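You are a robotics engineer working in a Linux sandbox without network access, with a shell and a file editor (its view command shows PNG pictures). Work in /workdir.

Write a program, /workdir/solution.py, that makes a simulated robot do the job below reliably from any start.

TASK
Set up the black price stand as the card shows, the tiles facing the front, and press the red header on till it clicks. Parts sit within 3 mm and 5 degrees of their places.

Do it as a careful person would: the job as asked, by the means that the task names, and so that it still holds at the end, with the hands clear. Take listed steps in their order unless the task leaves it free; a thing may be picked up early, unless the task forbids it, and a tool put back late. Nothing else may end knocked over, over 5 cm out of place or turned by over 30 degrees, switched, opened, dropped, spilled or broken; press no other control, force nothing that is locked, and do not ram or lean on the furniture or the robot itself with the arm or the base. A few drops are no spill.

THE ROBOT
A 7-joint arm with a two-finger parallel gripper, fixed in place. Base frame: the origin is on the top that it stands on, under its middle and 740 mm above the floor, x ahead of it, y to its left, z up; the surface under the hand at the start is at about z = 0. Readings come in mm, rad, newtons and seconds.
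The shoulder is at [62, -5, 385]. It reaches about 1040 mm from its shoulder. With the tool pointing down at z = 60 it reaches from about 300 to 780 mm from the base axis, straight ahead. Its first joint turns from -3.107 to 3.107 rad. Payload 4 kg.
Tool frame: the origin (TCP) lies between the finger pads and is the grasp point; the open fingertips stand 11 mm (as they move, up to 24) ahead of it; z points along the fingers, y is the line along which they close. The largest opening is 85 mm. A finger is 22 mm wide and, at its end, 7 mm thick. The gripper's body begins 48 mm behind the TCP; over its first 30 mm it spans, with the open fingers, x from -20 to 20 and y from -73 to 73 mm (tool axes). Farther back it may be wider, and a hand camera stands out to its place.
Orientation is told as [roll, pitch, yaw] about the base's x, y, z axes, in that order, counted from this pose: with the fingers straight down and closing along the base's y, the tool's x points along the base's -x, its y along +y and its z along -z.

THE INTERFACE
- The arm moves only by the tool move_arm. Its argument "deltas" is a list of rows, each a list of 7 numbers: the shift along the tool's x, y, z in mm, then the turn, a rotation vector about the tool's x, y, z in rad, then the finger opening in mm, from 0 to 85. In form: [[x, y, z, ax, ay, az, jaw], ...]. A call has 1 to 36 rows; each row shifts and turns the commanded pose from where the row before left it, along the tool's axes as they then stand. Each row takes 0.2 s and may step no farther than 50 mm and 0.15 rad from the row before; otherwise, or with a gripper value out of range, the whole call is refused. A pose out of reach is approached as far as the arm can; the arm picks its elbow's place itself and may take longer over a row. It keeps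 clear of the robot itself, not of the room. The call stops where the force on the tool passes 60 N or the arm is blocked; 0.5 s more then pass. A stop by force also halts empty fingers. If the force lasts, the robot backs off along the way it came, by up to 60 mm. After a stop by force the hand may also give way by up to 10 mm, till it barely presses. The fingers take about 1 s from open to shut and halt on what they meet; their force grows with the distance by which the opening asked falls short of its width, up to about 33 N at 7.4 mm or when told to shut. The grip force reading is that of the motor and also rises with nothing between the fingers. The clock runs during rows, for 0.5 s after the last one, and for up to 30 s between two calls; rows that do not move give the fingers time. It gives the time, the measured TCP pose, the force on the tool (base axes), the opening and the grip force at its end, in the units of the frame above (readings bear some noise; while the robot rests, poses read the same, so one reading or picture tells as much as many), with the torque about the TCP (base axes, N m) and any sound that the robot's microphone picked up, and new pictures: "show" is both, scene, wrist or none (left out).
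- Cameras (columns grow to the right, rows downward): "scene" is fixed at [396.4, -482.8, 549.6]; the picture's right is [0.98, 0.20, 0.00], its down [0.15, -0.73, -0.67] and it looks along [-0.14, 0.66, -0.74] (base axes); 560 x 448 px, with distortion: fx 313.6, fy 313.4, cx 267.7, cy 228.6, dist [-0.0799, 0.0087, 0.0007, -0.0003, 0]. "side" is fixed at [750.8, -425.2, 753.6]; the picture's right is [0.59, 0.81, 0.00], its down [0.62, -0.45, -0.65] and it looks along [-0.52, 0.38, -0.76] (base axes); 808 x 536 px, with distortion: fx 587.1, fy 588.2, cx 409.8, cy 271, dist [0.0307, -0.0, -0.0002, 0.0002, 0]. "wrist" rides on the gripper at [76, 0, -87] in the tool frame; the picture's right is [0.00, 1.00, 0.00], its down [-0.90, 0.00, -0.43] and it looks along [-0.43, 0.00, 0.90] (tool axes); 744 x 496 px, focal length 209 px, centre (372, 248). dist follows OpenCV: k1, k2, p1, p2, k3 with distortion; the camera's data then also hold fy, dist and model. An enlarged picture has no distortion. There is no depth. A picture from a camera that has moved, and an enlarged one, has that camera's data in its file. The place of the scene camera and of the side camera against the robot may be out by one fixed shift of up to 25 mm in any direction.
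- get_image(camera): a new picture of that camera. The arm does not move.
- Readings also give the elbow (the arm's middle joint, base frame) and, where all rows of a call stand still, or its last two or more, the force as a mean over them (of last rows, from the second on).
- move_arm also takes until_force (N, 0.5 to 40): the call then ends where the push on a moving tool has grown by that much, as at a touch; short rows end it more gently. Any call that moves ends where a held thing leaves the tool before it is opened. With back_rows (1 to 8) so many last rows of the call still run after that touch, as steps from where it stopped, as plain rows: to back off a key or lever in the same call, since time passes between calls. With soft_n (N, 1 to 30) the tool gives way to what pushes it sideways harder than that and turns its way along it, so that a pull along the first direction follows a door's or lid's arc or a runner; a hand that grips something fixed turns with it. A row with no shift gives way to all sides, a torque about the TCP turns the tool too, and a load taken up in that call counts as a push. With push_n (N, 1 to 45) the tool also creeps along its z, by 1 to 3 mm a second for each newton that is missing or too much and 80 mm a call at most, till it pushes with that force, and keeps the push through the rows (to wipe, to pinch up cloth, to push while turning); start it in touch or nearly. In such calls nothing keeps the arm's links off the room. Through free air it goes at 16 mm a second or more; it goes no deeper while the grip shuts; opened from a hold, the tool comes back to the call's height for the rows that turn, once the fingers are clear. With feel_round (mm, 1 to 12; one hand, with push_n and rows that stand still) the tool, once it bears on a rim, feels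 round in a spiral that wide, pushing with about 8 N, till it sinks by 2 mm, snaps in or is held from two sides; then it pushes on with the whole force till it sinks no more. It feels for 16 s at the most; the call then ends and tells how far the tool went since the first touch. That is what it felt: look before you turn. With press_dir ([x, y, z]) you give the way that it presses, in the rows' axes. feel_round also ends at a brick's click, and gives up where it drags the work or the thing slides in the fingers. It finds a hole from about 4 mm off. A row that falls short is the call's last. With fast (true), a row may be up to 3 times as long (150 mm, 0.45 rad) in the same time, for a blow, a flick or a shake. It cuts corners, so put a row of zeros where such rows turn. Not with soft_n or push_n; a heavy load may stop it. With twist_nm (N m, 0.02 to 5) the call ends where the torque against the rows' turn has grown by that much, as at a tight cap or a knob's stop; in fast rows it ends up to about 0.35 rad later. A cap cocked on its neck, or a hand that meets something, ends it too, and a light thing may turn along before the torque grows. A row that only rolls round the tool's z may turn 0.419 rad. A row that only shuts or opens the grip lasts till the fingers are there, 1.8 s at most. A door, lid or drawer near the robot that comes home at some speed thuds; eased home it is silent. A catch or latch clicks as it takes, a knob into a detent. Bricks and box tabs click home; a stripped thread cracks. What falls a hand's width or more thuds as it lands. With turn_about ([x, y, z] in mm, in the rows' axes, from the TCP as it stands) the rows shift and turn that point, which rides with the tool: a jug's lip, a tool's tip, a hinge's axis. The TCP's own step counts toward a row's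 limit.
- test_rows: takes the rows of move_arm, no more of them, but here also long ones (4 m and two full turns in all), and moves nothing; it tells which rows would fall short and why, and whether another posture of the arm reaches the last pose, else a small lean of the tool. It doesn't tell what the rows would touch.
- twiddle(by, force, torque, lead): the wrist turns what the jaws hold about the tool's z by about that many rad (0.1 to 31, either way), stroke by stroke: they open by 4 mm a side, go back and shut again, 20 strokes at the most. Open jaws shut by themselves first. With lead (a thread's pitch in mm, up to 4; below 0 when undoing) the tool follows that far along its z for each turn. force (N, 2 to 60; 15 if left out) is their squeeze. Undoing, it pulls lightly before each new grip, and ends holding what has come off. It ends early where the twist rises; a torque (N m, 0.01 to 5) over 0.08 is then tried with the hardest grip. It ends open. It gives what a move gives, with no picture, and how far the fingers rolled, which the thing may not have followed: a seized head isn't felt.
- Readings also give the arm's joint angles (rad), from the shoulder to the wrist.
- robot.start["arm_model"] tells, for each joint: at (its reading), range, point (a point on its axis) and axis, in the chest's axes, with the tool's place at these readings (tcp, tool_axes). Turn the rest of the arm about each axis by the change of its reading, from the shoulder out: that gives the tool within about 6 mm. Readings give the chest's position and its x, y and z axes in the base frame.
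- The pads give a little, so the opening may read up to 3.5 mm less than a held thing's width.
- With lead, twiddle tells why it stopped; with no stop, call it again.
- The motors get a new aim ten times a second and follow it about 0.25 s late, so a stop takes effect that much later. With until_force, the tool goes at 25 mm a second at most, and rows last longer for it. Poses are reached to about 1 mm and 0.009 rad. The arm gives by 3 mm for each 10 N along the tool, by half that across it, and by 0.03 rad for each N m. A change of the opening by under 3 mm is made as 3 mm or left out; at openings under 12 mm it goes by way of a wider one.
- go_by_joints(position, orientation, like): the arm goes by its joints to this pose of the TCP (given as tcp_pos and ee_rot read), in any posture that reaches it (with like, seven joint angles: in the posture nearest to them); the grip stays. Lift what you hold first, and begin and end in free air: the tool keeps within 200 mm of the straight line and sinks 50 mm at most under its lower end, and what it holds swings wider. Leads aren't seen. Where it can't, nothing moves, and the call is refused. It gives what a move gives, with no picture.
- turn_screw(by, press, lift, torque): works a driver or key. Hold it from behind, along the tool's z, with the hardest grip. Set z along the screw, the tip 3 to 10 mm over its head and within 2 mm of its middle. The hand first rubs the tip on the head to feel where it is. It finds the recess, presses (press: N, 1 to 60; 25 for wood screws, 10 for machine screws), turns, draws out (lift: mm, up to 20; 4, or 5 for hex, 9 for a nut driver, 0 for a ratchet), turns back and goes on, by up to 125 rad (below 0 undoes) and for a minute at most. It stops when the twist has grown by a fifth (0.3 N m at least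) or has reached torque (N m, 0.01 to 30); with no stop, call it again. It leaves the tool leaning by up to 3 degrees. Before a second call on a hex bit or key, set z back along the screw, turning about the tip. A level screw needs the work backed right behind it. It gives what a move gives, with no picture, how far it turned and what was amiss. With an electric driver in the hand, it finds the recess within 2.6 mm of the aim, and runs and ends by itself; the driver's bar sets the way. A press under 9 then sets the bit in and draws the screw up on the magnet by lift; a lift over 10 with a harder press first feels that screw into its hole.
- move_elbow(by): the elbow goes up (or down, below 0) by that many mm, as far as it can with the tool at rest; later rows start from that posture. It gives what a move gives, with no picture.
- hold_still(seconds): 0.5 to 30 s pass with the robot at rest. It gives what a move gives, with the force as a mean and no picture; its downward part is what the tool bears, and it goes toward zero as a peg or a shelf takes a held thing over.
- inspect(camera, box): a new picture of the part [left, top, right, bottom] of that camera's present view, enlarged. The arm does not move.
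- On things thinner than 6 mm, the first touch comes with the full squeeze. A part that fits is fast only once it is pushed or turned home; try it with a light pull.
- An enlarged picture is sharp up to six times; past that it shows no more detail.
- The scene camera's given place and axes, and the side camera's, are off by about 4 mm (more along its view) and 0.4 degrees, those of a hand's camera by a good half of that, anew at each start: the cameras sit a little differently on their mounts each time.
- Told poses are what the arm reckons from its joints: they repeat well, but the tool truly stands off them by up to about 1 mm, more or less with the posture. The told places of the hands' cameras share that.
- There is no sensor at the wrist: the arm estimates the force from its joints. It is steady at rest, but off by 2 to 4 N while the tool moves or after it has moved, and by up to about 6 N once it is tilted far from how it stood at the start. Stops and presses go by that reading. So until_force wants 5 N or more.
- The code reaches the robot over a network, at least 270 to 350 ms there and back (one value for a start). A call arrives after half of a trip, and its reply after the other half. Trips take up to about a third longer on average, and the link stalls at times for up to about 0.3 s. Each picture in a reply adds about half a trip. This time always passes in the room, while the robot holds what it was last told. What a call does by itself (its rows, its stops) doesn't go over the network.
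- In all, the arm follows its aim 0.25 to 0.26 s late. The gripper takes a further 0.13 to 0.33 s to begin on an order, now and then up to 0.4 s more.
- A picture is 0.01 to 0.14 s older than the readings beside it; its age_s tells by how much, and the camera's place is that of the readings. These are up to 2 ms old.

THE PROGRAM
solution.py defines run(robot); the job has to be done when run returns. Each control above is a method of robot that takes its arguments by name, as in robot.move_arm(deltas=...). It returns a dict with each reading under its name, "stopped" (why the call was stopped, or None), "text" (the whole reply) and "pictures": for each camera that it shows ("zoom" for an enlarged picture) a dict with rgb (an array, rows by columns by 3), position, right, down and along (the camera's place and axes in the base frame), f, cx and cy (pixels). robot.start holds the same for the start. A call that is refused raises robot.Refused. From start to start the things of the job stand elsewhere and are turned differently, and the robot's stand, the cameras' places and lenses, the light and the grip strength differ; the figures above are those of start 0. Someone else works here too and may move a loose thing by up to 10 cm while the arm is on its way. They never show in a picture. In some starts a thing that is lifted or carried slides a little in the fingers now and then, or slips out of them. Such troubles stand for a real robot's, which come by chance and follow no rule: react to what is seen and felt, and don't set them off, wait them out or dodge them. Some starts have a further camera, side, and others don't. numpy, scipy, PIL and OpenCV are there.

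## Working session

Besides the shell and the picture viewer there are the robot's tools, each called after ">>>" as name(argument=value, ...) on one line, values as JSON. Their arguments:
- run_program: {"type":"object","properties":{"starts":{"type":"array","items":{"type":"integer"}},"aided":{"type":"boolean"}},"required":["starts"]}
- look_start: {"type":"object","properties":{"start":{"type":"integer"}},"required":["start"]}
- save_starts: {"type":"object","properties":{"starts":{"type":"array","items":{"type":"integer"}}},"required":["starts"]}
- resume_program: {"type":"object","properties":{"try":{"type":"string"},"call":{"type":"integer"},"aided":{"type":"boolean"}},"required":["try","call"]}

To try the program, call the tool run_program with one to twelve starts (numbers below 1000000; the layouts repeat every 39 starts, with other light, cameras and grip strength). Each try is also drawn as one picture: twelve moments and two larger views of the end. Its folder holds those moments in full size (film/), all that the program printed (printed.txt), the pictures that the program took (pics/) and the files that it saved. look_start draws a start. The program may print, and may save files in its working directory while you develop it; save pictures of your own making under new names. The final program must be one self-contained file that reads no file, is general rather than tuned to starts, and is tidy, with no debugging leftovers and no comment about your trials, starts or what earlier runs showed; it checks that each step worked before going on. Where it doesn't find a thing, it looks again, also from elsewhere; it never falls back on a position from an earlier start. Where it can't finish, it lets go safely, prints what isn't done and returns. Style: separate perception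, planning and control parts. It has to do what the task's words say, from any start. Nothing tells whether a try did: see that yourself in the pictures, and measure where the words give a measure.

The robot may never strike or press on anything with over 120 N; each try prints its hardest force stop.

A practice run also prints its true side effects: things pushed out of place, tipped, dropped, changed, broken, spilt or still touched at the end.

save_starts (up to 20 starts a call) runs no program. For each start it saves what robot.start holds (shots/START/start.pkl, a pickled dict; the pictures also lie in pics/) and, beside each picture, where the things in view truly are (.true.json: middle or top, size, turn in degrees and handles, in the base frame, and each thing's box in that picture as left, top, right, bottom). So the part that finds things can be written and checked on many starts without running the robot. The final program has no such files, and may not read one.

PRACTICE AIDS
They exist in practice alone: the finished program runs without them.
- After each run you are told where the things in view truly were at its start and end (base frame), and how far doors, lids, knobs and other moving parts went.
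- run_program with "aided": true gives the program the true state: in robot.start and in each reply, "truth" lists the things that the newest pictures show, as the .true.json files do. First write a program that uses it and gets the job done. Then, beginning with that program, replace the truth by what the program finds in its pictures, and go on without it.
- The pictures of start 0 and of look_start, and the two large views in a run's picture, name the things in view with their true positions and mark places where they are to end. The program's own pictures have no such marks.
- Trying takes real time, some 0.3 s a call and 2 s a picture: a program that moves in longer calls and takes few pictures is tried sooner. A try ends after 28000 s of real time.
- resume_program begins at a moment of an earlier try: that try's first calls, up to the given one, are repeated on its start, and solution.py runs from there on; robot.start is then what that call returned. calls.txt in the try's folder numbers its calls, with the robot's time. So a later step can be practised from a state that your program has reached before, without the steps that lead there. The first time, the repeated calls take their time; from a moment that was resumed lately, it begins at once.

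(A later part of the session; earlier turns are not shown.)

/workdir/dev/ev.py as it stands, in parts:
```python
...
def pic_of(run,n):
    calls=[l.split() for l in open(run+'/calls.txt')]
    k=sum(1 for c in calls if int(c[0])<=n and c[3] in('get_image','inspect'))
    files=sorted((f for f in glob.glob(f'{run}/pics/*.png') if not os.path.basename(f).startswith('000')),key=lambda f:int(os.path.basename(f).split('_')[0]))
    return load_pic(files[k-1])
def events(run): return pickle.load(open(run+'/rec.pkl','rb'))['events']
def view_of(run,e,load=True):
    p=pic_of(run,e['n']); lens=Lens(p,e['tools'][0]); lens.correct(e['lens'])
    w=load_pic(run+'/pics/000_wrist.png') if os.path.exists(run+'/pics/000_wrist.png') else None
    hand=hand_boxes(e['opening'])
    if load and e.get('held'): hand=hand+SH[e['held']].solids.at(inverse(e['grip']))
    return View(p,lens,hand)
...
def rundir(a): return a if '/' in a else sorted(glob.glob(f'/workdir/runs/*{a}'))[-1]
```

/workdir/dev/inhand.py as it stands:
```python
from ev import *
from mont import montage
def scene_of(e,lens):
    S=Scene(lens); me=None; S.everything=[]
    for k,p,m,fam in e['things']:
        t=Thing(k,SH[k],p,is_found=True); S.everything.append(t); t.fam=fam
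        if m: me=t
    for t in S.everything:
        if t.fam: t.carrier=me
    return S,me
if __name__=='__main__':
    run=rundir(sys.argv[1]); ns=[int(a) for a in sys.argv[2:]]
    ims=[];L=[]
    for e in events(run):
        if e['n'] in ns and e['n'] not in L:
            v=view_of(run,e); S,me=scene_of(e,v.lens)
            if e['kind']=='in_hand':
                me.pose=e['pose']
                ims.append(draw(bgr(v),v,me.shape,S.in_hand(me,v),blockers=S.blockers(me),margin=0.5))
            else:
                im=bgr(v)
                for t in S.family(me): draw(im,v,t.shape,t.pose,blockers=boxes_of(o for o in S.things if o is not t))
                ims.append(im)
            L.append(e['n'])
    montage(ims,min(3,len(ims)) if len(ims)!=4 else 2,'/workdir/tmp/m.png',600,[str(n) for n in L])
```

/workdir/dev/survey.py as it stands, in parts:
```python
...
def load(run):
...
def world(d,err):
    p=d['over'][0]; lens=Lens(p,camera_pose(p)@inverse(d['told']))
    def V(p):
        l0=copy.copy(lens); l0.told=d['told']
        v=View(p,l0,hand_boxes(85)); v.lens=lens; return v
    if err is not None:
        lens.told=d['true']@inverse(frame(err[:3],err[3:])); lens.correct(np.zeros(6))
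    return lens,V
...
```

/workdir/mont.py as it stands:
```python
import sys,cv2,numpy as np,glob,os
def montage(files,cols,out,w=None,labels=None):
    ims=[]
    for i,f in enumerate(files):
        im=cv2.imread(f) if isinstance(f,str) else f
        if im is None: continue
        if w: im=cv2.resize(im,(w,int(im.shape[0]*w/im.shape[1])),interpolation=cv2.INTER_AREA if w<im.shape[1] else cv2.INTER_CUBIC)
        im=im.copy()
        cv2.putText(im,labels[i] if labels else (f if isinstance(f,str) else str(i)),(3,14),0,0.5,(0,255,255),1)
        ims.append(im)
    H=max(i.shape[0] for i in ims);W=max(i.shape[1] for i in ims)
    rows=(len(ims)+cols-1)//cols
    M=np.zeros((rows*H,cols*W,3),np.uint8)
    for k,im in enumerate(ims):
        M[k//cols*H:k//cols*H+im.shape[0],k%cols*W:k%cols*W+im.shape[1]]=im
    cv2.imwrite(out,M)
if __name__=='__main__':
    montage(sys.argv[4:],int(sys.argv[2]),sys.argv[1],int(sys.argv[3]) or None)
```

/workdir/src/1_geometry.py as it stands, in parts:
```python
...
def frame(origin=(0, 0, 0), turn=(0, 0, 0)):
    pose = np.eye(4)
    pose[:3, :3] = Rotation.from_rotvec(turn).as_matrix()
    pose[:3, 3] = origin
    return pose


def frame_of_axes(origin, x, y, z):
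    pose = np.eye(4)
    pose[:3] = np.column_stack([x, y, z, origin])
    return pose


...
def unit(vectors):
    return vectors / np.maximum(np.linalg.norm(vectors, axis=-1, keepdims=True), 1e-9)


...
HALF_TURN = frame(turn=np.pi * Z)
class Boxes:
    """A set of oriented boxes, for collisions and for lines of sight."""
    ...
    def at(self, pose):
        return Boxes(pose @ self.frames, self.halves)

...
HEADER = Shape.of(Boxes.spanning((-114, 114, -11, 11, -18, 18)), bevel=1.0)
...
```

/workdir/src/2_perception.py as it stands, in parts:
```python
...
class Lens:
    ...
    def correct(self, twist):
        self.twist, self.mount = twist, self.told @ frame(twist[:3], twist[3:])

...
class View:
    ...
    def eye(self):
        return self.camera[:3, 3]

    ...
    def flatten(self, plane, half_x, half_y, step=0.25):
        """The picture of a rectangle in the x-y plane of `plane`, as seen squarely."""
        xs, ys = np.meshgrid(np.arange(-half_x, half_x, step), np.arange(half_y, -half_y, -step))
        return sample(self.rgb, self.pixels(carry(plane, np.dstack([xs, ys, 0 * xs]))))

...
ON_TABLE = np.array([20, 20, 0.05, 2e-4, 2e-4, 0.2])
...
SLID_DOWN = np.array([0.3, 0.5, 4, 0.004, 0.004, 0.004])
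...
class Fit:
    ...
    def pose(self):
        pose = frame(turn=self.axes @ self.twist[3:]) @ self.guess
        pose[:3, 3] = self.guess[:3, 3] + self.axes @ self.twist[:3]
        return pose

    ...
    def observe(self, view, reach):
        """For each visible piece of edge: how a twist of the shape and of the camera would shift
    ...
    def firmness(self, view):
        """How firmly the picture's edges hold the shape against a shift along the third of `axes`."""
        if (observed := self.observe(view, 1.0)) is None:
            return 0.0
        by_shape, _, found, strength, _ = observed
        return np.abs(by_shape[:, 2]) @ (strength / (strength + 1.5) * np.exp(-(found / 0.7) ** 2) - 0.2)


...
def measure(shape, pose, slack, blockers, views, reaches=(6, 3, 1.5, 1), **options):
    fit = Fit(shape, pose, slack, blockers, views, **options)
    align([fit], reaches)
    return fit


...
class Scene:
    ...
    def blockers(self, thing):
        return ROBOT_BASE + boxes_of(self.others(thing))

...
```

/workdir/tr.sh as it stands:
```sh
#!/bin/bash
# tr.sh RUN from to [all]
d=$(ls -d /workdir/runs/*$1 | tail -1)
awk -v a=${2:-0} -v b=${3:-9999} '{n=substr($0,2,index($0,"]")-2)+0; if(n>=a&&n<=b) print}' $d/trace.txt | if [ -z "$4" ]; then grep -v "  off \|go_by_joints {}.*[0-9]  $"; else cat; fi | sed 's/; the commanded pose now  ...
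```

```bash
cd /workdir && grep -n "RECOVER" runs/029_start149/trace.txt; cat ts.sh; n=$(grep -m1 "RECOVER" runs/029_start149/trace.txt | sed 's/^\[ *\([0-9]*\)\].*/\1/'); awk -v a=$((n-22)) -v b=$((n+50)) '{s=$0; sub(/^\[ */,"",s); k=s+0; if(k>=a&&k<=b) print}' runs/029_start149/trace.txt | grep -v " off \|go_by_joints" | cut -c1-190 | sed 's/stopped in row/row/; s/: the force on the tool changed.*//'
```

```text
144:[ 83] RECOVER the tile did not come to rest in its place
162:[ 93] RECOVER the tile did not come to rest in its place
178:[102] RECOVER the tile did not come to rest in its place
#!/bin/bash
# short trace
W=300 ./tr.sh $1 ${2:-0} ${3:-9999} | grep -v "move_arm {}\|move_arm uf.*w [0-9.]*  $\|confirm.*True\|hold_still\|in_hand\|evidence\|read .* True" | sed 's/ lens \[.*//; s/ tw\[[^]]*\]//' | cut -c1-${W:-190}
[ 61]     move_arm {'until_force': 15.0} [277.1 423.3  83.4] F [ 0.2 -1.2  0.5] w 14.1  
[ 62]     move_arm {'until_force': 10.0} [277.6 423.   64.3] F [-0.9 -2.2  2.4] w 14.1 STOP row 18
[ 63]     move_arm {} [277.6 423.   64.2] F [-0.8 -1.9  2. ] w 29.6  
[ 64]     move_arm {'until_force': 10.0} [277.1 423.7 139. ] F [ 0.5 -0.1  0.3] w 29.6  
[ 65] confirm stand True (274.4 491.8 -0.1 y-87.4 t0.0) m1.00/100 tw[-0.11  0.21 -0.13 -0.02 -0.01  0.07] 
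[ 65] confirm tile True (277.7 422.7 42.9 y-87.2 t0.0) m1.00/18 tw[ 0.19 -0.11  0.   -0.    0.    0.23] 
[ 65] move tile (185.8 680.6 38.7 y-127.9 t0.3) -> (271.2 560.7 42.8 y-87.4 t0.0) w14 lean 0/0 grip [-0.    0.   21.48]
[ 66]     move_arm {} [277.1 423.3 138.7] F [ 0.6 -0.1  0.3] w 29.6  
[ 68] confirm tile holder True (176.6 734.2 -0.1 y52.2 t0.1) m1.00/135 tw[ 0.2   0.39 -0.15 -0.05  0.1   0.08] 
[ 68] confirm tile True (186.4 681.6 38.9 y-127.7 t0.1) m1.00/26 tw[0.25 0.32 0.   0.   0.   0.09] 
[ 69]     move_arm {'until_force': 10.0} [186.2 681.5  90.3] F [-0.1 -1.5  2.3] w 29.6  
[ 70] confirm tile holder True (177.0 734.3 -0.0 y52.2 t0.1) m0.99/126 tw[ 0.45  0.16 -0.01 -0.09  0.1   0.01] 
[ 70] confirm tile True (186.9 681.8 39.1 y-127.7 t0.1) m1.00/26 tw[ 0.03  0.02  0.   -0.    0.    0.  ] 
[ 71]     move_arm {'until_force': 10.0} [186.6 681.2  60.1] F [ 0.2 -1.3  0.2] w 29.6  
[ 72]     move_arm {} [186.7 681.4  60.5] F [ 0.2 -0.9 -0.1] w 14.1  
[ 73]     move_arm {'until_force': 15.0} [187.1 681.9 157.1] F [ 1.4 -1.4  0. ] w 14.1  
[ 74] in_hand tile moved [ 0.07 -0.09  0.64] 0.1 wide: m1.00/22 tw[-1.09  0.    0.68 -0.03  0.74 -0.  ] 
[ 74]   put tile (187.3 682.3 135.7 y-127.5 t0.2) -> (271.2 560.7 42.8 y-87.4 t0.0) w14 lean 1/0 grip [ 0.42 -0.17 20.84]
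[ 77] in_hand tile moved [-0.17 -0.47  1.02] 0.1 wide: m1.00/24 tw[ 0.29 -0.02 -0.3  -0.01  0.11  0.  ] 
[ 78] confirm stand True (274.7 490.9 0.0 y-87.4 t0.1) m1.00/54 tw[ 0.35 -0.81  0.03  0.06  0.02 -0.05] 
[ 79]     move_arm {'until_force': 15.0} [271.2 559.6  84.8] F [ 0.2 -1.7  0.7] w 14.1  
[ 80] confirm stand True (274.8 491.3 0.0 y-87.4 t0.1) m1.00/45 tw[ 0.07  0.33  0.    0.07 -0.02  0.07] 
[ 81]     move_arm {'until_force': 15.0} [271.1 559.8  83.1] F [ 1.  -0.6  1.8] w 14.1  
[ 82]     move_arm {'until_force': 10.0} [271.5 560.6  74.9] F [0.2 0.2 2.6] w 14.1 STOP row 12
[ 83]     move_arm {'push_n': 10.0, 'feel_round': 4, 'press_dir': [0.0019999986666669337, 0.0029999895000130256, 0.9999935000130418]} [268.5 563.1  74.9] F [ 3.7 -4.1  6.9] w 14.1  
[ 83] RECOVER the tile did not come to rest in its place
[ 84]     move_arm {'until_force': 20} [265.3 563.3 130.5] F [ 0.5 -1.8 -1.2] w 14.1  
[ 85]     move_arm {'until_force': 20} [265.8 563.4 145.2] F [ 0.1 -1.4 -0.8] w 14.1  
[ 87] in_hand tile moved [-0.18  0.07  9.76] 0.1 wide: m0.81/32 tw[ 0.07  0.01 -0.57 -0.01  5.15 -0.  ] 
[ 87]   put tile (265.6 563.7 125.9 y-87.4 t0.0) -> (130.0 440.0 30.0 y45.0 t0.0) w14 lean 1/1 grip [ 0.14 -0.18  9.95]
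[ 90] in_hand tile moved [-0.01 -0.37  0.81] 0.1 wide: m0.93/28 tw[-0.92 -0.   -4.4   0.01  1.22  0.02] 
[ 91]     move_arm {'until_force': 15.0} [130.3 440.1  62.1] F [ 1.2 -0.3  1.5] w 14.1  
[ 92]     move_arm {'until_force': 15.0} [130.2 440.2  62. ] F [ 1.2 -1.   5. ] w 14.1  
[ 93]     move_arm {'until_force': 10.0} [130.  440.4  62.1] F [ 0.9 -0.4  0.9] w 14.1 STOP row 5
[ 93] RECOVER the tile did not come to rest in its place
[ 94]     move_arm {'until_force': 20} [131.3 440.8 121.9] F [-0.6 -0.3 -1.2] w 14.1  
[ 95]     move_arm {'until_force': 20} [130.7 440.7 164.2] F [-0.3 -1.1 -1. ] w 14.1  
[ 97] in_hand tile moved [0.05 0.02 0.8 ] 0.0 wide: m0.89/28 tw[-0.75  0.   -3.92 -0.01  0.89 -0.  ] 
[ 97]   put tile (130.4 440.5 155.1 y44.9 t0.0) -> (130.0 440.0 30.0 y0.0 t0.0) w14 lean 1/1 grip [ 0.68 -0.2   8.61]
[ 99] in_hand tile moved [ 0.04  0.24 -1.14] 0.1 wide: m0.93/28 tw[-0.79  0.06 -6.19  0.04  0.16 -0.03] 
[100]     move_arm {'until_force': 15.0} [130.4 439.8  61.9] F [ 0.5 -0.2  2.4] w 14.1  
[101]     move_arm {'until_force': 15.0} [130.8 439.7  61.8] F [ 0.6 -1.2  6.3] w 14.1  
[102]     move_arm {'until_force': 10.0} [130.7 439.9  61.9] F [0.8 0.1 2.1] w 14.1 STOP row 5
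[102] RECOVER the tile did not come to rest in its place
[103]     move_arm {'until_force': 20} [130.7 439.5 121.6] F [ 0.8 -1.3 -1.2] w 14.1  
[104]     move_arm {'until_force': 20} [131.  439.5 180.5] F [-0.1 -0.5 -1.5] w 14.1  
[106] in_hand tile moved [-0.02 -0.18  0.32] 0.1 wide: m0.86/28 tw[-0.72 -0.05 -5.24 -0.06  0.74  0.02] 
[106]   put tile (130.3 439.7 169.9 y0.1 t0.0) -> (130.0 440.0 30.0 y0.0 t0.0) w14 lean 1/1 grip [ 0.55 -0.22  9.9 ]
[108] in_hand tile moved [  1.73  -0.14 -21.33] 0.4 wide: m1.00/22 tw[-1.57  0.02  1.23  0.01  0.53 -0.  ] 
[109]     move_arm {'until_force': 15.0} [129.3 439.9  83.2] F [-0.2  0.  -0.3] w 14.1  
[110]     move_arm {'until_force': 15.0} [128.6 439.7  81.3] F [-0.2 -0.3  0. ] w 14.1  
[111]     move_arm {'until_force': 10.0} [129.1 439.4  62. ] F [-0.1 -0.6  1.6] w 14.1 STOP row 18
[112]     move_arm {} [129.2 439.5  61.9] F [-0.1 -0.3  0.9] w 29.6  
[113]     move_arm {'until_force': 10.0} [128.1 440.1 137.1] F [ 0.1 -0.1 -0.8] w 29.6  
[114] confirm tile True (130.8 439.6 30.2 y-0.3 t0.0) m1.00/32 tw[ 0.75 -0.41  0.17  0.01  0.03 -0.33] 
[114] move tile (130.8 439.6 30.2 y-0.3 t0.0) -> (271.6 560.2 43.1 y-87.4 t0.1) w14 lean 0/0 grip [-0.    0.   21.48]
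[115]     move_arm {} [128.  439.9 136.7] F [ 0.1 -0.1 -0.8] w 29.6  
[117] confirm tile True (130.8 439.4 30.2 y-0.8 t0.0) m1.00/32 tw[ 0.03 -0.18  0.19  0.01  0.   -0.5 ] 
[118]     move_arm {'until_force': 10.0} [130.5 439.3  81.3] F [ 1.  -0.1 -0.2] w 29.6  
[119] confirm tile True (130.4 439.8 30.3 y-0.1 t0.0) m1.00/32 tw[-0.43  0.37  0.29  0.    0.03  0.75] 
[120]     move_arm {'until_force': 10.0} [130.1 439.6  51.5] F [ 0.7 -1.2 -0.4] w 29.6  
[121]     move_arm {} [130.1 439.2  51.4] F [ 1.3 -1.8  0. ] w 14.1  
[122]     move_arm {'until_force': 15.0} [130.4 439.1 156.7] F [ 0.2  0.  -1.5] w 14.1  
[123] in_hand tile moved [-0.13  0.17  0.56] 0.1 wide: m1.00/24 tw[ 0.51  0.01 -0.82 -0.09 -0.   -0.  ] 
[123]   put tile (130.7 439.0 135.6 y0.1 t0.3) -> (271.6 560.2 43.1 y-87.4 t0.1) w14 lean 0/0 grip [-0.15 -0.22 20.93]
[126] in_hand tile moved [-0.15 -0.2  -0.1 ] 0.1 wide: m1.00/24 tw[ 0.26 -0.01 -0.24 -0.03  0.16 -0.  ] 
[127] confirm stand True (272.1 492.2 -0.1 y-86.2 t0.1) m1.00/58 tw[-2.64  0.97 -0.05  0.09 -0.02  1.15] 
[128]     move_arm {'until_force': 15.0} [267.4 561.3  86.1] F [-0.8 -0.5  1.5] w 14.1  
[129] confirm stand True (271.7 492.7 -0.0 y-86.4 t0.1) m1.00/45 tw[-0.4   0.46 -0.01  0.08 -0.04 -0.17] 
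[130]     move_arm {'until_force': 15.0} [266.6 562.1  83.8] F [-0.1 -1.5  1.5] w 14.1  
[131]     move_arm {'until_force': 10.0} [267.3 562.   64.4] F [-0.7 -0.8  2.1] w 14.1 STOP row 20
[132]     move_arm {} [267.2 562.   64.3] F [-0.7 -0.4  1.1] w 29.6  
[133]     move_arm {'until_force': 10.0} [267.3 562.5 139.6] F [ 0.  -0.2 -1.9] w 29.6  
```

```bash
cd /workdir/dev && cat > t_faces.py <<'E'
from survey import *
rows=[]
for run in ['/workdir/runs/029_start157','/workdir/runs/029_start145','/workdir/runs/029_start155']:
    e=[e for e in events(run) if e['kind']=='settle' and e['shape']=='header'][0]
    d=load(run); lens,V=world(d,None); lens.correct(e['lens'])
    vs=[V(pic_of(run,n)) for n in e['ns']]
    f=measure(HEADER,e['pose'],ON_TABLE,Boxes(),vs,(10,6,3,1.5))
    for flip in (np.eye(4),HALF_TURN):
        plane=f.pose@flip@frame((0,-11,0),np.pi/2*X)
        v=max(vs,key=lambda v:unit(v.eye-plane[:3,3])@plane[:3,2])
        rows.append(v.flatten(plane,122,22,0.25))
cv2.imwrite('/workdir/tmp/m.png',np.vstack(rows)[...,::-1].clip(0,255).astype(np.uint8))
E
OMP_NUM_THREADS=1 python3 t_faces.py
```

```text
(no output)
```

View /workdir/tmp/m.png

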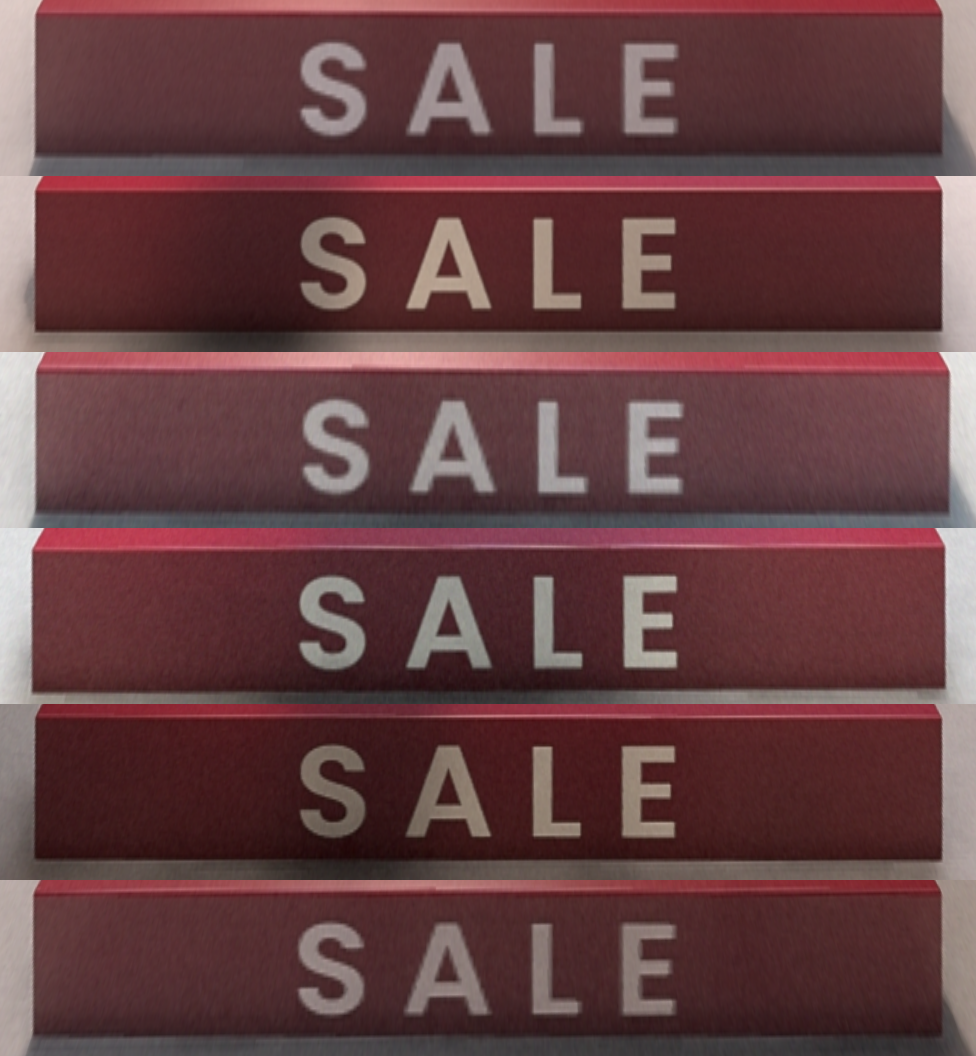

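```bash
cd /workdir && cat dev/inhand.py | head -70; OMP_NUM_THREADS=1 python3 dev/inhand.py runs/029_start149 77 87 90 108
```

```text
from ev import *
from mont import montage
def scene_of(e,lens):
    S=Scene(lens); me=None; S.everything=[]
    for k,p,m,fam in e['things']:
        t=Thing(k,SH[k],p,is_found=True); S.everything.append(t); t.fam=fam
        if m: me=t
    for t in S.everything:
        if t.fam: t.carrier=me
    return S,me
if __name__=='__main__':
    run=rundir(sys.argv[1]); ns=[int(a) for a in sys.argv[2:]]
    ims=[];L=[]
    for e in events(run):
        if e['n'] in ns and e['n'] not in L:
            v=view_of(run,e); S,me=scene_of(e,v.lens)
            if e['kind']=='in_hand':
                me.pose=e['pose']
                ims.append(draw(bgr(v),v,me.shape,S.in_hand(me,v),blockers=S.blockers(me),margin=0.5))
            else:
                im=bgr(v)
                for t in S.family(me): draw(im,v,t.shape,t.pose,blockers=boxes_of(o for o in S.things if o is not t))
                ims.append(im)
            L.append(e['n'])
    montage(ims,min(3,len(ims)) if len(ims)!=4 else 2,'/workdir/tmp/m.png',600,[str(n) for n in L])
```

```bash
cd /workdir && cat dev/ev.py; OMP_NUM_THREADS=1 python3 dev/inhand.py 029_start149 77 87 90 108; ls -la tmp/m.png
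```

```text
import sys,json,glob,pickle,time,os
sys.path.insert(0,'/workdir')
import numpy as np
from clean import *
import clean
np.set_printoptions(precision=2,suppress=True,linewidth=170)
SH=dict(stand=STAND,holder=HOLDER,header=HEADER,card=CARD,tile=TILE)
def load_pic(f):
    p={k:(np.array(v) if isinstance(v,list) else v) for k,v in json.load(open(f[:-4]+'.json')).items()}
    p['rgb']=cv2.imread(f)[...,::-1].copy(); return p
def pic_of(run,n):
    calls=[l.split() for l in open(run+'/calls.txt')]
    k=sum(1 for c in calls if int(c[0])<=n and c[3] in('get_image','inspect'))
    files=sorted((f for f in glob.glob(f'{run}/pics/*.png') if not os.path.basename(f).startswith('000')),key=lambda f:int(os.path.basename(f).split('_')[0]))
    return load_pic(files[k-1])
def events(run): return pickle.load(open(run+'/rec.pkl','rb'))['events']
def view_of(run,e,load=True):
    p=pic_of(run,e['n']); lens=Lens(p,e['tools'][0]); lens.correct(e['lens'])
    w=load_pic(run+'/pics/000_wrist.png') if os.path.exists(run+'/pics/000_wrist.png') else None
    hand=hand_boxes(e['opening'])
    if load and e.get('held'): hand=hand+SH[e['held']].solids.at(inverse(e['grip']))
    return View(p,lens,hand)
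def draw(img,view,shape,pose,col=(0,255,0),blockers=Boxes(),margin=2.0):
    f=Fit(shape,pose,ON_TABLE,blockers,[view],hand_margin=margin)
    for pc in f.visible_pieces(view):
        u=view.pixels(pc)-0.5
        cv2.line(img,tuple((u[0]*16).astype(int)),tuple((u[-1]*16).astype(int)),col,1,cv2.LINE_AA,4)
    return img
def bgr(view): return view.rgb[...,::-1].astype(np.uint8).copy()
def rundir(a): return a if '/' in a else sorted(glob.glob(f'/workdir/runs/*{a}'))[-1]
-rw-r--r-- 1 agent agent 1144598 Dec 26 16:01 tmp/m.png
```

View /workdir/tmp/m.png

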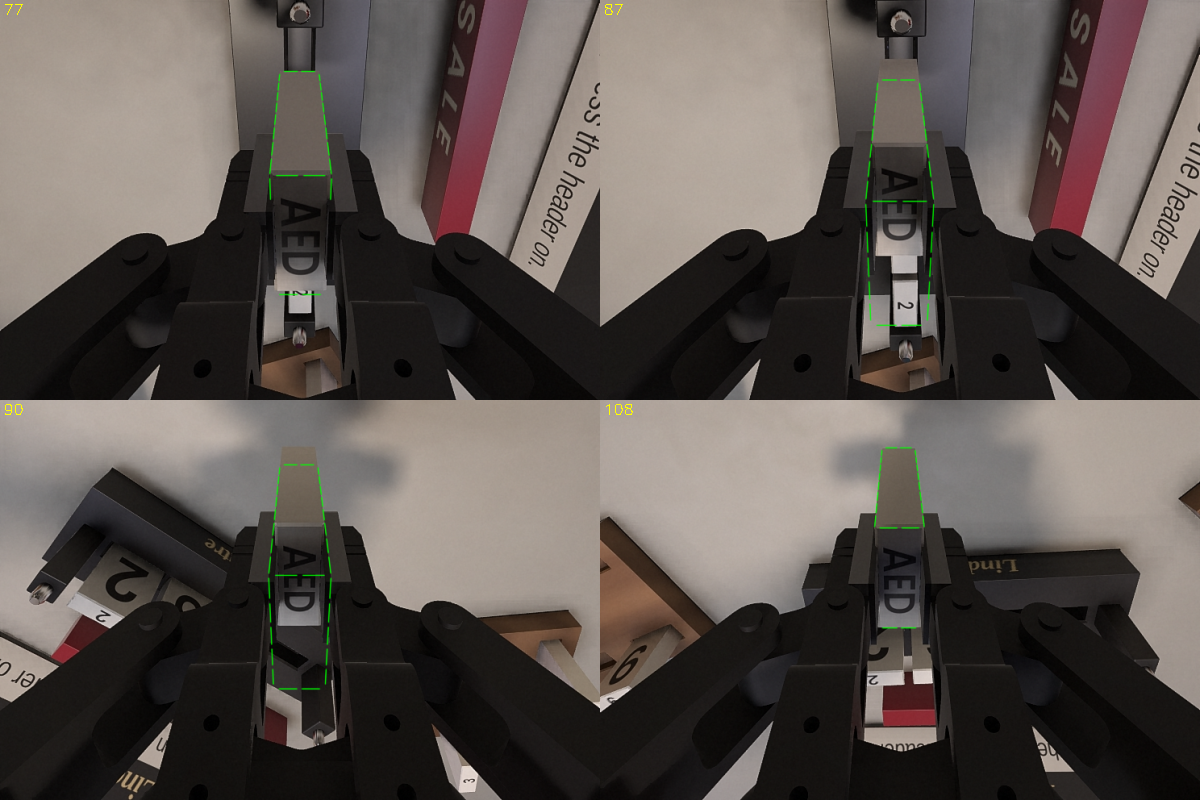

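```bash
cd /workdir/dev && cat > t_firm.py <<'E'
from inhand import *
run=rundir(sys.argv[1]); ns=[int(a) for a in sys.argv[2:]]
for e in events(run):
    if e['n'] in ns and e['kind']=='in_hand':
        view=view_of(run,e); S,thing=scene_of(e,view.lens); thing.pose=e['pose']
        closing = view.tool[:3, 1]; down = unit(closing * closing[2] - Z)
        options = dict(blockers=S.blockers(thing), views=[view], hand_margin=0.5, axes=frame_of_axes(0 * Z, np.cross(closing, down), closing, down))
        print(e['n'])
        for slide in range(-8,32,4):
            f=measure(thing.shape, frame(slide * down) @ thing.pose, SLID_DOWN, reaches=(2, 1), **options)
            bs,_,found,st,px=f.observe(view,1.0)
            big=np.abs(bs[:,2])>0.3
            print('  ',slide,'-> %.1f'%((f.pose-thing.pose)[:3,3]@down),'firm %.2f'%f.firmness(view),'m %.2f/%d'%(f.match,f.seen),'w',np.abs(bs[big,2]).round(1),'st',st[big].round(1),'f',found[big].round(1),'rest %.2f'%np.abs(bs[~big,2]).sum())
E
OMP_NUM_THREADS=1 python3 t_firm.py 029_start149 87 90 108; ls | tr '\n' ' '
```

```text
87
   -8 -> -9.8 firm 1.45 m 0.84/32 w [0.4 0.4 0.7 0.7 1.  1. ] st [ 0.1  0.1  2.7  3.9  3.8 14.1] f [-0.3 -0.1 -0.4 -0.4  0.3  0.3] rest 1.11
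   -4 -> -4.0 firm 0.64 m 0.88/26 w [0.4 0.4 0.7 0.7 0.9 0.9] st [0.2 0.2 1.2 1.2 0.2 3.1] f [-0.6 -0.5  0.3 -0.   0.3 -0.2] rest 1.02
   0 -> -1.2 firm 1.24 m 0.96/24 w [0.4 0.4 0.6 0.6 0.9 0.9] st [0.4 0.3 1.7 1.5 6.7 1.8] f [ 0.  -0.  -0.1  0.1  0.2 -0. ] rest 0.22
   4 -> 3.1 firm 0.81 m 0.88/24 w [0.4 0.4 0.6 0.6 0.9 0.9] st [0.1 0.2 0.3 0.3 3.3 8.1] f [-0.   0.5  0.5  0.5  0.1 -0.1] rest 0.20
   8 -> 10.3 firm 1.12 m 0.92/24 w [0.4 0.4 0.6 0.6 0.8 0.8] st [3.8 3.6 4.9 4.7 8.9 1.3] f [ 0.1  0.1  0.   0.  -0.7 -0.8] rest 0.17
   12 -> 11.2 firm 1.26 m 1.00/24 w [0.4 0.4 0.6 0.6 0.8 0.8] st [3.9 3.5 2.9 2.2 9.  1.1] f [ 0.5  0.5 -0.4 -0.4  0.  -0. ] rest 0.18
   16 -> 17.2 firm 0.59 m 0.79/24 w [0.4 0.4 0.5 0.5 0.8 0.8] st [0.1 0.1 0.1 0.1 3.4 4.1] f [-0.4  0.  -0.  -0.5  0.   0. ] rest 0.17
   20 -> 19.1 firm 0.41 m 0.83/24 w [0.3 0.3 0.5 0.5 0.8 0.8] st [1.1 0.1 0.1 0.  1.8 2. ] f [-0.5 -0.2 -0.3  0.1 -0.  -0. ] rest 0.17
   24 -> 23.9 firm 0.74 m 0.79/24 w [0.3 0.3 0.5 0.5 0.7 0.7] st [1.  0.1 0.1 0.1 4.8 4.8] f [ 0.  -0.2  0.6  0.1 -0.  -0. ] rest 0.17
   28 -> 28.4 firm 0.25 m 0.83/24 w [0.3 0.3 0.5 0.5 0.7 0.7] st [0.4 0.1 0.1 0.1 1.3 2. ] f [-0.5 -0.5  0.3  0.8  0.  -0.1] rest 0.16
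90
   -8 -> -7.1 firm 0.84 m 0.93/28 w [0.4 0.4 0.7 0.7] st [0.  0.1 3.7 3. ] f [-0.2  0.  -0.  -0. ] rest 0.99
   -4 -> -4.4 firm 0.53 m 0.86/28 w [0.4 0.4 0.7 0.7] st [0.1 0.1 1.2 1.6] f [-0.5 -0.5  0.   0.1] rest 0.96
   0 -> -0.8 firm 1.03 m 0.84/32 w [0.4 0.4 0.7 0.7 1.  1. ] st [0.  0.1 3.7 3.6 1.8 0.2] f [-0.4  0.4 -0.3 -0.3  0.2  0.2] rest 1.13
   4 -> 4.2 firm 0.24 m 0.91/32 w [0.4 0.4 0.7 0.7 0.9 0.9] st [0.1 0.1 1.3 1.5 1.2 0.5] f [ 0.6 -0.2 -0.   0.2 -0.9 -0.3] rest 1.03
   8 -> 8.2 firm 0.66 m 0.92/24 w [0.4 0.4 0.6 0.6 0.9 0.9] st [0.1 0.3 1.6 1.7 1.6 1.2] f [-0.4 -0.5 -0.2  0.2 -0.4 -0.3] rest 0.22
   12 -> 12.0 firm 0.07 m 0.88/24 w [0.4 0.4 0.6 0.6 0.9 0.9] st [0.  0.3 0.4 0.5 1.7 0.2] f [ 0.   0.9 -0.4 -0.6  0.  -0. ] rest 0.21
   16 -> 18.5 firm 0.81 m 0.96/24 w [0.4 0.4 0.6 0.6 0.8 0.8] st [1.  1.  5.3 5.3 0.6 0.7] f [ 0.4  0.3 -0.  -0.  -0.8 -0.1] rest 0.19
   20 -> 19.7 firm 1.03 m 1.00/24 w [0.4 0.4 0.6 0.6 0.8 0.8] st [ 1.   1.   5.2  5.4 13.2 13.6] f [ 0.7  0.7  0.4  0.4 -0.5 -0.5] rest 0.19
   24 -> 26.0 firm 0.63 m 0.75/24 w [0.4 0.4 0.5 0.5 0.8 0.8] st [0.1 0.1 0.1 0.1 3.8 4.3] f [ 0.2 -0.1  0.  -0.4 -0.  -0. ] rest 0.18
   28 -> 27.9 firm 0.34 m 0.75/24 w [0.3 0.3 0.5 0.5 0.8 0.8] st [0.1 0.1 0.1 0.1 2.  1.8] f [-0.5  0.4 -0.1 -0.1  0.1 -0. ] rest 0.18
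108
   -8 -> -7.4 firm 0.89 m 0.93/28 w [0.4 0.4 0.7 0.7] st [0.1 0.1 3.4 3.1] f [ 0.1 -0.2 -0.  -0. ] rest 0.99
   -4 -> -4.6 firm 0.72 m 0.93/28 w [0.4 0.4 0.7 0.7] st [0.1 0.1 1.8 2. ] f [ 0.  -0.5  0.   0. ] rest 0.96
   0 -> -0.2 firm 1.11 m 0.88/32 w [0.4 0.4 0.7 0.7 1.  1. ] st [ 0.1  0.1  4.1  3.3 13.2  2.6] f [ 0.2  0.8  0.2  0.2 -0.7 -0.7] rest 1.11
   4 -> 4.4 firm 1.04 m 0.88/32 w [0.4 0.4 0.6 0.6 0.9 0.9] st [0.1 0.1 0.9 1.6 3.1 3. ] f [-0.1 -0.1  0.2  0.4 -0.  -0.2] rest 1.02
   8 -> 8.7 firm 0.57 m 0.92/24 w [0.4 0.4 0.6 0.6 0.9 0.9] st [0.1 0.1 1.6 1.3 1.9 3.8] f [-0.3 -0.1  0.1  0.4 -0.1 -0.8] rest 0.21
   12 -> 12.5 firm 0.20 m 0.79/24 w [0.4 0.4 0.6 0.6 0.9 0.9] st [0.1 0.1 0.1 0.1 3.7 0.2] f [0.2 0.2 0.2 0.  0.  0.2] rest 0.20
   16 -> 18.3 firm 1.20 m 1.00/24 w [0.4 0.4 0.6 0.6 0.8 0.8] st [3.3 3.2 4.5 3.5 1.7 1.1] f [ 0.2  0.3 -0.1 -0.   0.1 -0.7] rest 0.18
   20 -> 20.1 firm 1.54 m 0.96/24 w [0.4 0.4 0.6 0.6 0.8 0.8] st [ 0.6  0.5  1.4  2.7 12.1 10.4] f [ 0.6  0.7 -0.1 -0.1 -0.  -0. ] rest 0.18
   24 -> 26.0 firm 0.63 m 0.79/24 w [0.3 0.3 0.5 0.5 0.8 0.8] st [0.4 0.2 0.1 0.1 3.3 3.8] f [-0.1  0.2 -0.6 -0.  -0.1  0. ] rest 0.17
   28 -> 27.7 firm 0.39 m 0.79/24 w [0.3 0.3 0.5 0.5 0.8 0.8] st [0.3 0.2 0.1 0.1 1.9 1.8] f [ 0.1 -0.2  0.4 -0.1  0.   0. ] rest 0.16
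base.py cardview.py cardview2.py clean.py collect.py e1.py e2.py e3.py edit.py ev.py ex.py inhand.py kin.py layouts.py meas.py mk_hand.py recorder.py show.py stats.py survey.py t10.py t11.py t12.py t2.py t3.py t4.py t5.py t6.py t7.py t8.py t9.py t_c38.py t_card.py t_conf.py t_edge.py t_faces.py t_firm.py t_hand.py t_hand2.py t_hand3.py t_hand4.py t_merit.py t_plan.py t_pole.py t_red.py t_red2.py t_x.py t_zoom.py world.py x_drop.py x_pole.py x_refuse.py 
```

```bash
cd /workdir/dev && cat t_hand4.py; ls ../runs | sed 's/_start.*//' | sort | uniq -c | tr '\n' ' '; du -sh ../runs
```

```text
from ev import *
data=pickle.load(open('../tmp/hand_scan3.pkl','rb'))
for name,n,shape,true,out in data:
    r=out['c']; o=[]
    for off in (0,-8,-12,8):
        rel=r[:,0]-off
        m=(rel>=-8)&(rel<=20)
        k=np.argmax((r[:,3]-0.005*np.abs(r[:,1]-off))[m]); o.append((round(r[m][k,1]-true),round(r[m][k,2],2),round(r[m][k,3],2)))
    if max(abs(a[0]) for a in o)>4: print(name,n,shape,round(true,1),[tuple(map(float,a)) for a in o])
     12 014       1 015       2 016       4 017       1 018       1 019       6 020       1 021      12 022      12 023       6 025      11 026      12 027       1 028      12 029 3.2G	../runs
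```

```bash
cd /workdir/dev && cat > t_hand5.py <<'E'
from inhand import *
from multiprocessing import Pool
SL={'a':SLID_DOWN,'b':np.array([1.0,0.5,4,0.004,0.01,0.004])}
def one(run):
    out=[]
    try: evs=events(run)
    except Exception as x: return out
    for e in evs:
        if e['kind']!='in_hand': continue
        try:
            view=view_of(run,e)
        except Exception as x: continue
        S,thing=scene_of(e,view.lens); thing.pose=e['pose']
        closing = view.tool[:3, 1]; down = unit(closing * closing[2] - Z)
        options = dict(blockers=S.blockers(thing), views=[view], hand_margin=0.5, axes=frame_of_axes(0 * Z, np.cross(closing, down), closing, down))
        true=np.nan
        ts=[np.array(t['centre'])-thing.pose[:3,3] for t in e['truth'] or [] if (' tile' if e['shape']=='tile' else 'header') in t['name']]
        if ts:
            d=min(ts,key=np.linalg.norm)
            if np.linalg.norm(d-(d@down)*down)<5 and np.linalg.norm(d)<35: true=d@down
        fits={}
        for k,sl in SL.items():
            fits[k]=[]
            for slide in range(-24,32,4):
                f=measure(thing.shape, frame(slide * down) @ thing.pose, sl, reaches=(2, 1), **options)
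                o=f.observe(view,1.0)
                fits[k].append((slide,(f.pose-thing.pose)[:3,3]@down,f.match,None if o is None else (o[0][:,2],o[2],o[3],o[4]),f.twist/sl))
        out.append(dict(run=run[-12:].lstrip('/'),n=e['n'],shape=e['shape'],true=true,fits=fits))
    return out
if __name__=='__main__':
    cv2.setNumThreads(1)
    rs=[r for r in sorted(glob.glob('/workdir/runs/0*_*')) if os.path.exists(r+'/rec.pkl') and r.split('/')[-1][:3]>='017']
    with Pool(2) as p: O=sum(p.map(one,rs,1),[])
    pickle.dump(O,open('../tmp/hand5.pkl','wb')); print(len(O),np.isfinite([o['true'] for o in O]).sum())
E
time OMP_NUM_THREADS=1 python3 t_hand5.py
```

```text
1134 821
real	2m32.032s
user	4m56.066s
sys	0m1.464s
```

```bash
cd /workdir/dev && cat > t_hand6.py <<'E'
from ev import *
D=pickle.load(open('../tmp/hand5.pkl','rb'))
def sup(o,s0,w): return o[2]/(o[2]+s0)*np.exp(-(o[1]/w)**2)
def summ(s0,w,c): return lambda o,m,t: np.abs(o[0])@(sup(o,s0,w)-c)
def logs(s0,w,eps,c,pw=1,km=0,kt=0):
    return lambda o,m,t: (np.abs(o[0])**pw)@(np.log(sup(o,s0,w)+eps)-np.log(c))*0.4+km*m-kt*t[0]**2
def cross(s0,w,eps,c,km=0,kt=0):
    return lambda o,m,t: (np.minimum(np.abs(o[0])/0.35,1)**2)@(np.log(sup(o,s0,w)+eps)-np.log(c))*0.25+km*m-kt*t[0]**2
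def test(key,score,up,dn,verbose=False,shapes=('tile','header')):
    bad=np.zeros(5); tot=np.zeros(5); L=[]
    for d in D:
        if not np.isfinite(d['true']) or d['shape'] not in shapes: continue
        F=[f for f in d['fits'][key] if f[3] is not None]
        if not F: continue
        sl=np.array([f[0] for f in F]); at=np.array([f[1] for f in F]); ms=np.array([f[2] for f in F])
        sc=np.array([score(f[3],f[2],f[4]) for f in F])
        for k,s in enumerate((0,6,12,18,-6)):
            prior=4*round((d['true']-s)/4) if s else d['true']
            m=(sl-prior>=-9.9)&(sl-prior<=21.9)
            if not m.any(): continue
            mv=at-prior
            i=np.argmax(np.where(m,sc-np.where(mv<0,-up*mv,dn*mv),-99))
            est=at[i] if ms[i]>=0.7 else prior
            tot[k]+=1
            if abs(est-d['true'])>3.5:
                bad[k]+=1; L.append((d['run'],d['n'],d['shape'],s,round(float(est-d['true']))))
    if verbose: print(L)
    return bad.astype(int)
if __name__=='__main__':
    for shapes in (('tile',),('header',)):
        print(shapes,sum(np.isfinite(d['true']) and d['shape'] in shapes for d in D))
        for key in 'ab':
            for name,sc in dict(cur=summ(1.5,.7,.2),s05=summ(.5,.7,.2),s05w1=summ(.5,1.,.3),log=logs(1.5,.7,.1,.3),log05=logs(.6,.9,.1,.4),cr=cross(.6,.9,.1,.4),cr2=cross(1.5,.9,.05,.25),cr3=cross(1.,1.2,.1,.35),cr4=cross(1.,1.2,.1,.35,km=2)).items():
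                print(key,name,test(key,sc,.008,.008,shapes=shapes),test(key,sc,.04,.008,shapes=shapes),test(key,sc,.04,.02,shapes=shapes))
E
time OMP_NUM_THREADS=1 python3 t_hand6.py
```

```text
('tile',) 658
a cur [15 23 25 30  9] [11 21 23 27 17] [10 20 34 41 12]
a s05 [20 28 41 46  9] [13 24 35 42 15] [12 26 45 58 11]
a s05w1 [15 25 35 43  7] [10 21 30 36 12] [10 21 40 52 10]
a log [14 21 31 36  8] [ 9 19 27 32 19] [ 8 19 36 44 13]
a log05 [16 24 37 43  7] [ 7 19 34 39 22] [ 7 25 58 74 15]
a cr [13 26 31 34 11] [ 7 18 26 33 44] [ 7 21 41 49 22]
a cr2 [12 17 23 26 10] [11 15 21 25 17] [ 9 19 30 39 14]
a cr3 [11 24 29 32  9] [ 8 19 27 30 23] [ 7 24 39 49 13]
a cr4 [14 22 25 28 10] [ 9 20 24 28 21] [10 24 33 43 10]
b cur [24 31 33 37  9] [18 28 31 34 16] [18 30 42 53 12]
b s05 [26 34 45 51 10] [20 31 39 45 15] [19 34 56 66 13]
b s05w1 [25 38 48 52 10] [17 32 43 46 13] [17 39 67 77 12]
b log [24 32 39 44 10] [17 30 37 41 19] [16 34 49 57 13]
b log05 [24 43 57 63 10] [14 35 55 58 24] [ 14  42  88 106  15]
b cr [22 40 47 50 12] [13 34 45 49 39] [11 44 71 76 21]
b cr2 [24 33 39 40 12] [17 31 38 39 19] [15 35 46 53 14]
b cr3 [23 36 44 47 12] [13 30 42 45 26] [12 43 66 72 15]
b cr4 [27 39 40 43 11] [13 36 40 42 24] [14 45 59 66 13]
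('header',) 163
a cur [ 3  5  9 19  4] [3 4 5 6 5] [ 3  5  8 22  5]
a s05 [ 3  5 14 20  4] [ 3  4  5 10  7] [ 3  5  8 27  6]
a s05w1 [ 3  5 14 20  4] [ 3  5  7 10  7] [ 3  5  9 27  6]
a log [ 3  5 13 20  4] [3 4 6 7 7] [ 3  4  8 24  6]
a log05 [ 3  5 14 22  5] [ 3  4  6 11  9] [ 3  4 10 27  8]
a cr [ 3  9 27 37  6] [ 3  4 10 30 11] [ 3  6 25 46 10]
a cr2 [ 3  9 26 34  4] [ 3  5 12 29  7] [ 3  5 23 37  6]
a cr3 [ 3 10 26 34  5] [ 3  5 10 28 13] [ 3  7 26 42 12]
a cr4 [ 3  7 19 29  5] [ 3  4  7 24  9] [ 3  6 15 33  9]
b cur [ 3  5  9 17  4] [3 4 6 6 5] [ 3  6  9 20  5]
b s05 [ 3  5 15 19  4] [ 3  4  6 10  6] [ 3  6  9 23  6]
b s05w1 [ 3  6 16 20  4] [3 5 7 9 6] [ 3  6  9 26  6]
b log [ 3  6 11 20  4] [3 5 7 6 6] [ 3  5  9 22  6]
b log05 [ 3  6 16 22  5] [ 3  5  7 11  7] [ 3  5  9 28  7]
b cr [ 3 10 30 36  5] [ 3  5 10 29 10] [ 2  6 26 46 10]
b cr2 [ 3 10 26 33  4] [ 3  6 12 28  6] [ 2  5 23 34  6]
b cr3 [ 3 10 28 34  5] [ 3  6 11 29  9] [ 2  7 26 41  9]
b cr4 [ 3  8 20 29  3] [ 3  4  7 23  6] [ 2  3 14 31  6]
real	0m8.773s
user	0m8.664s
sys	0m0.100s
```

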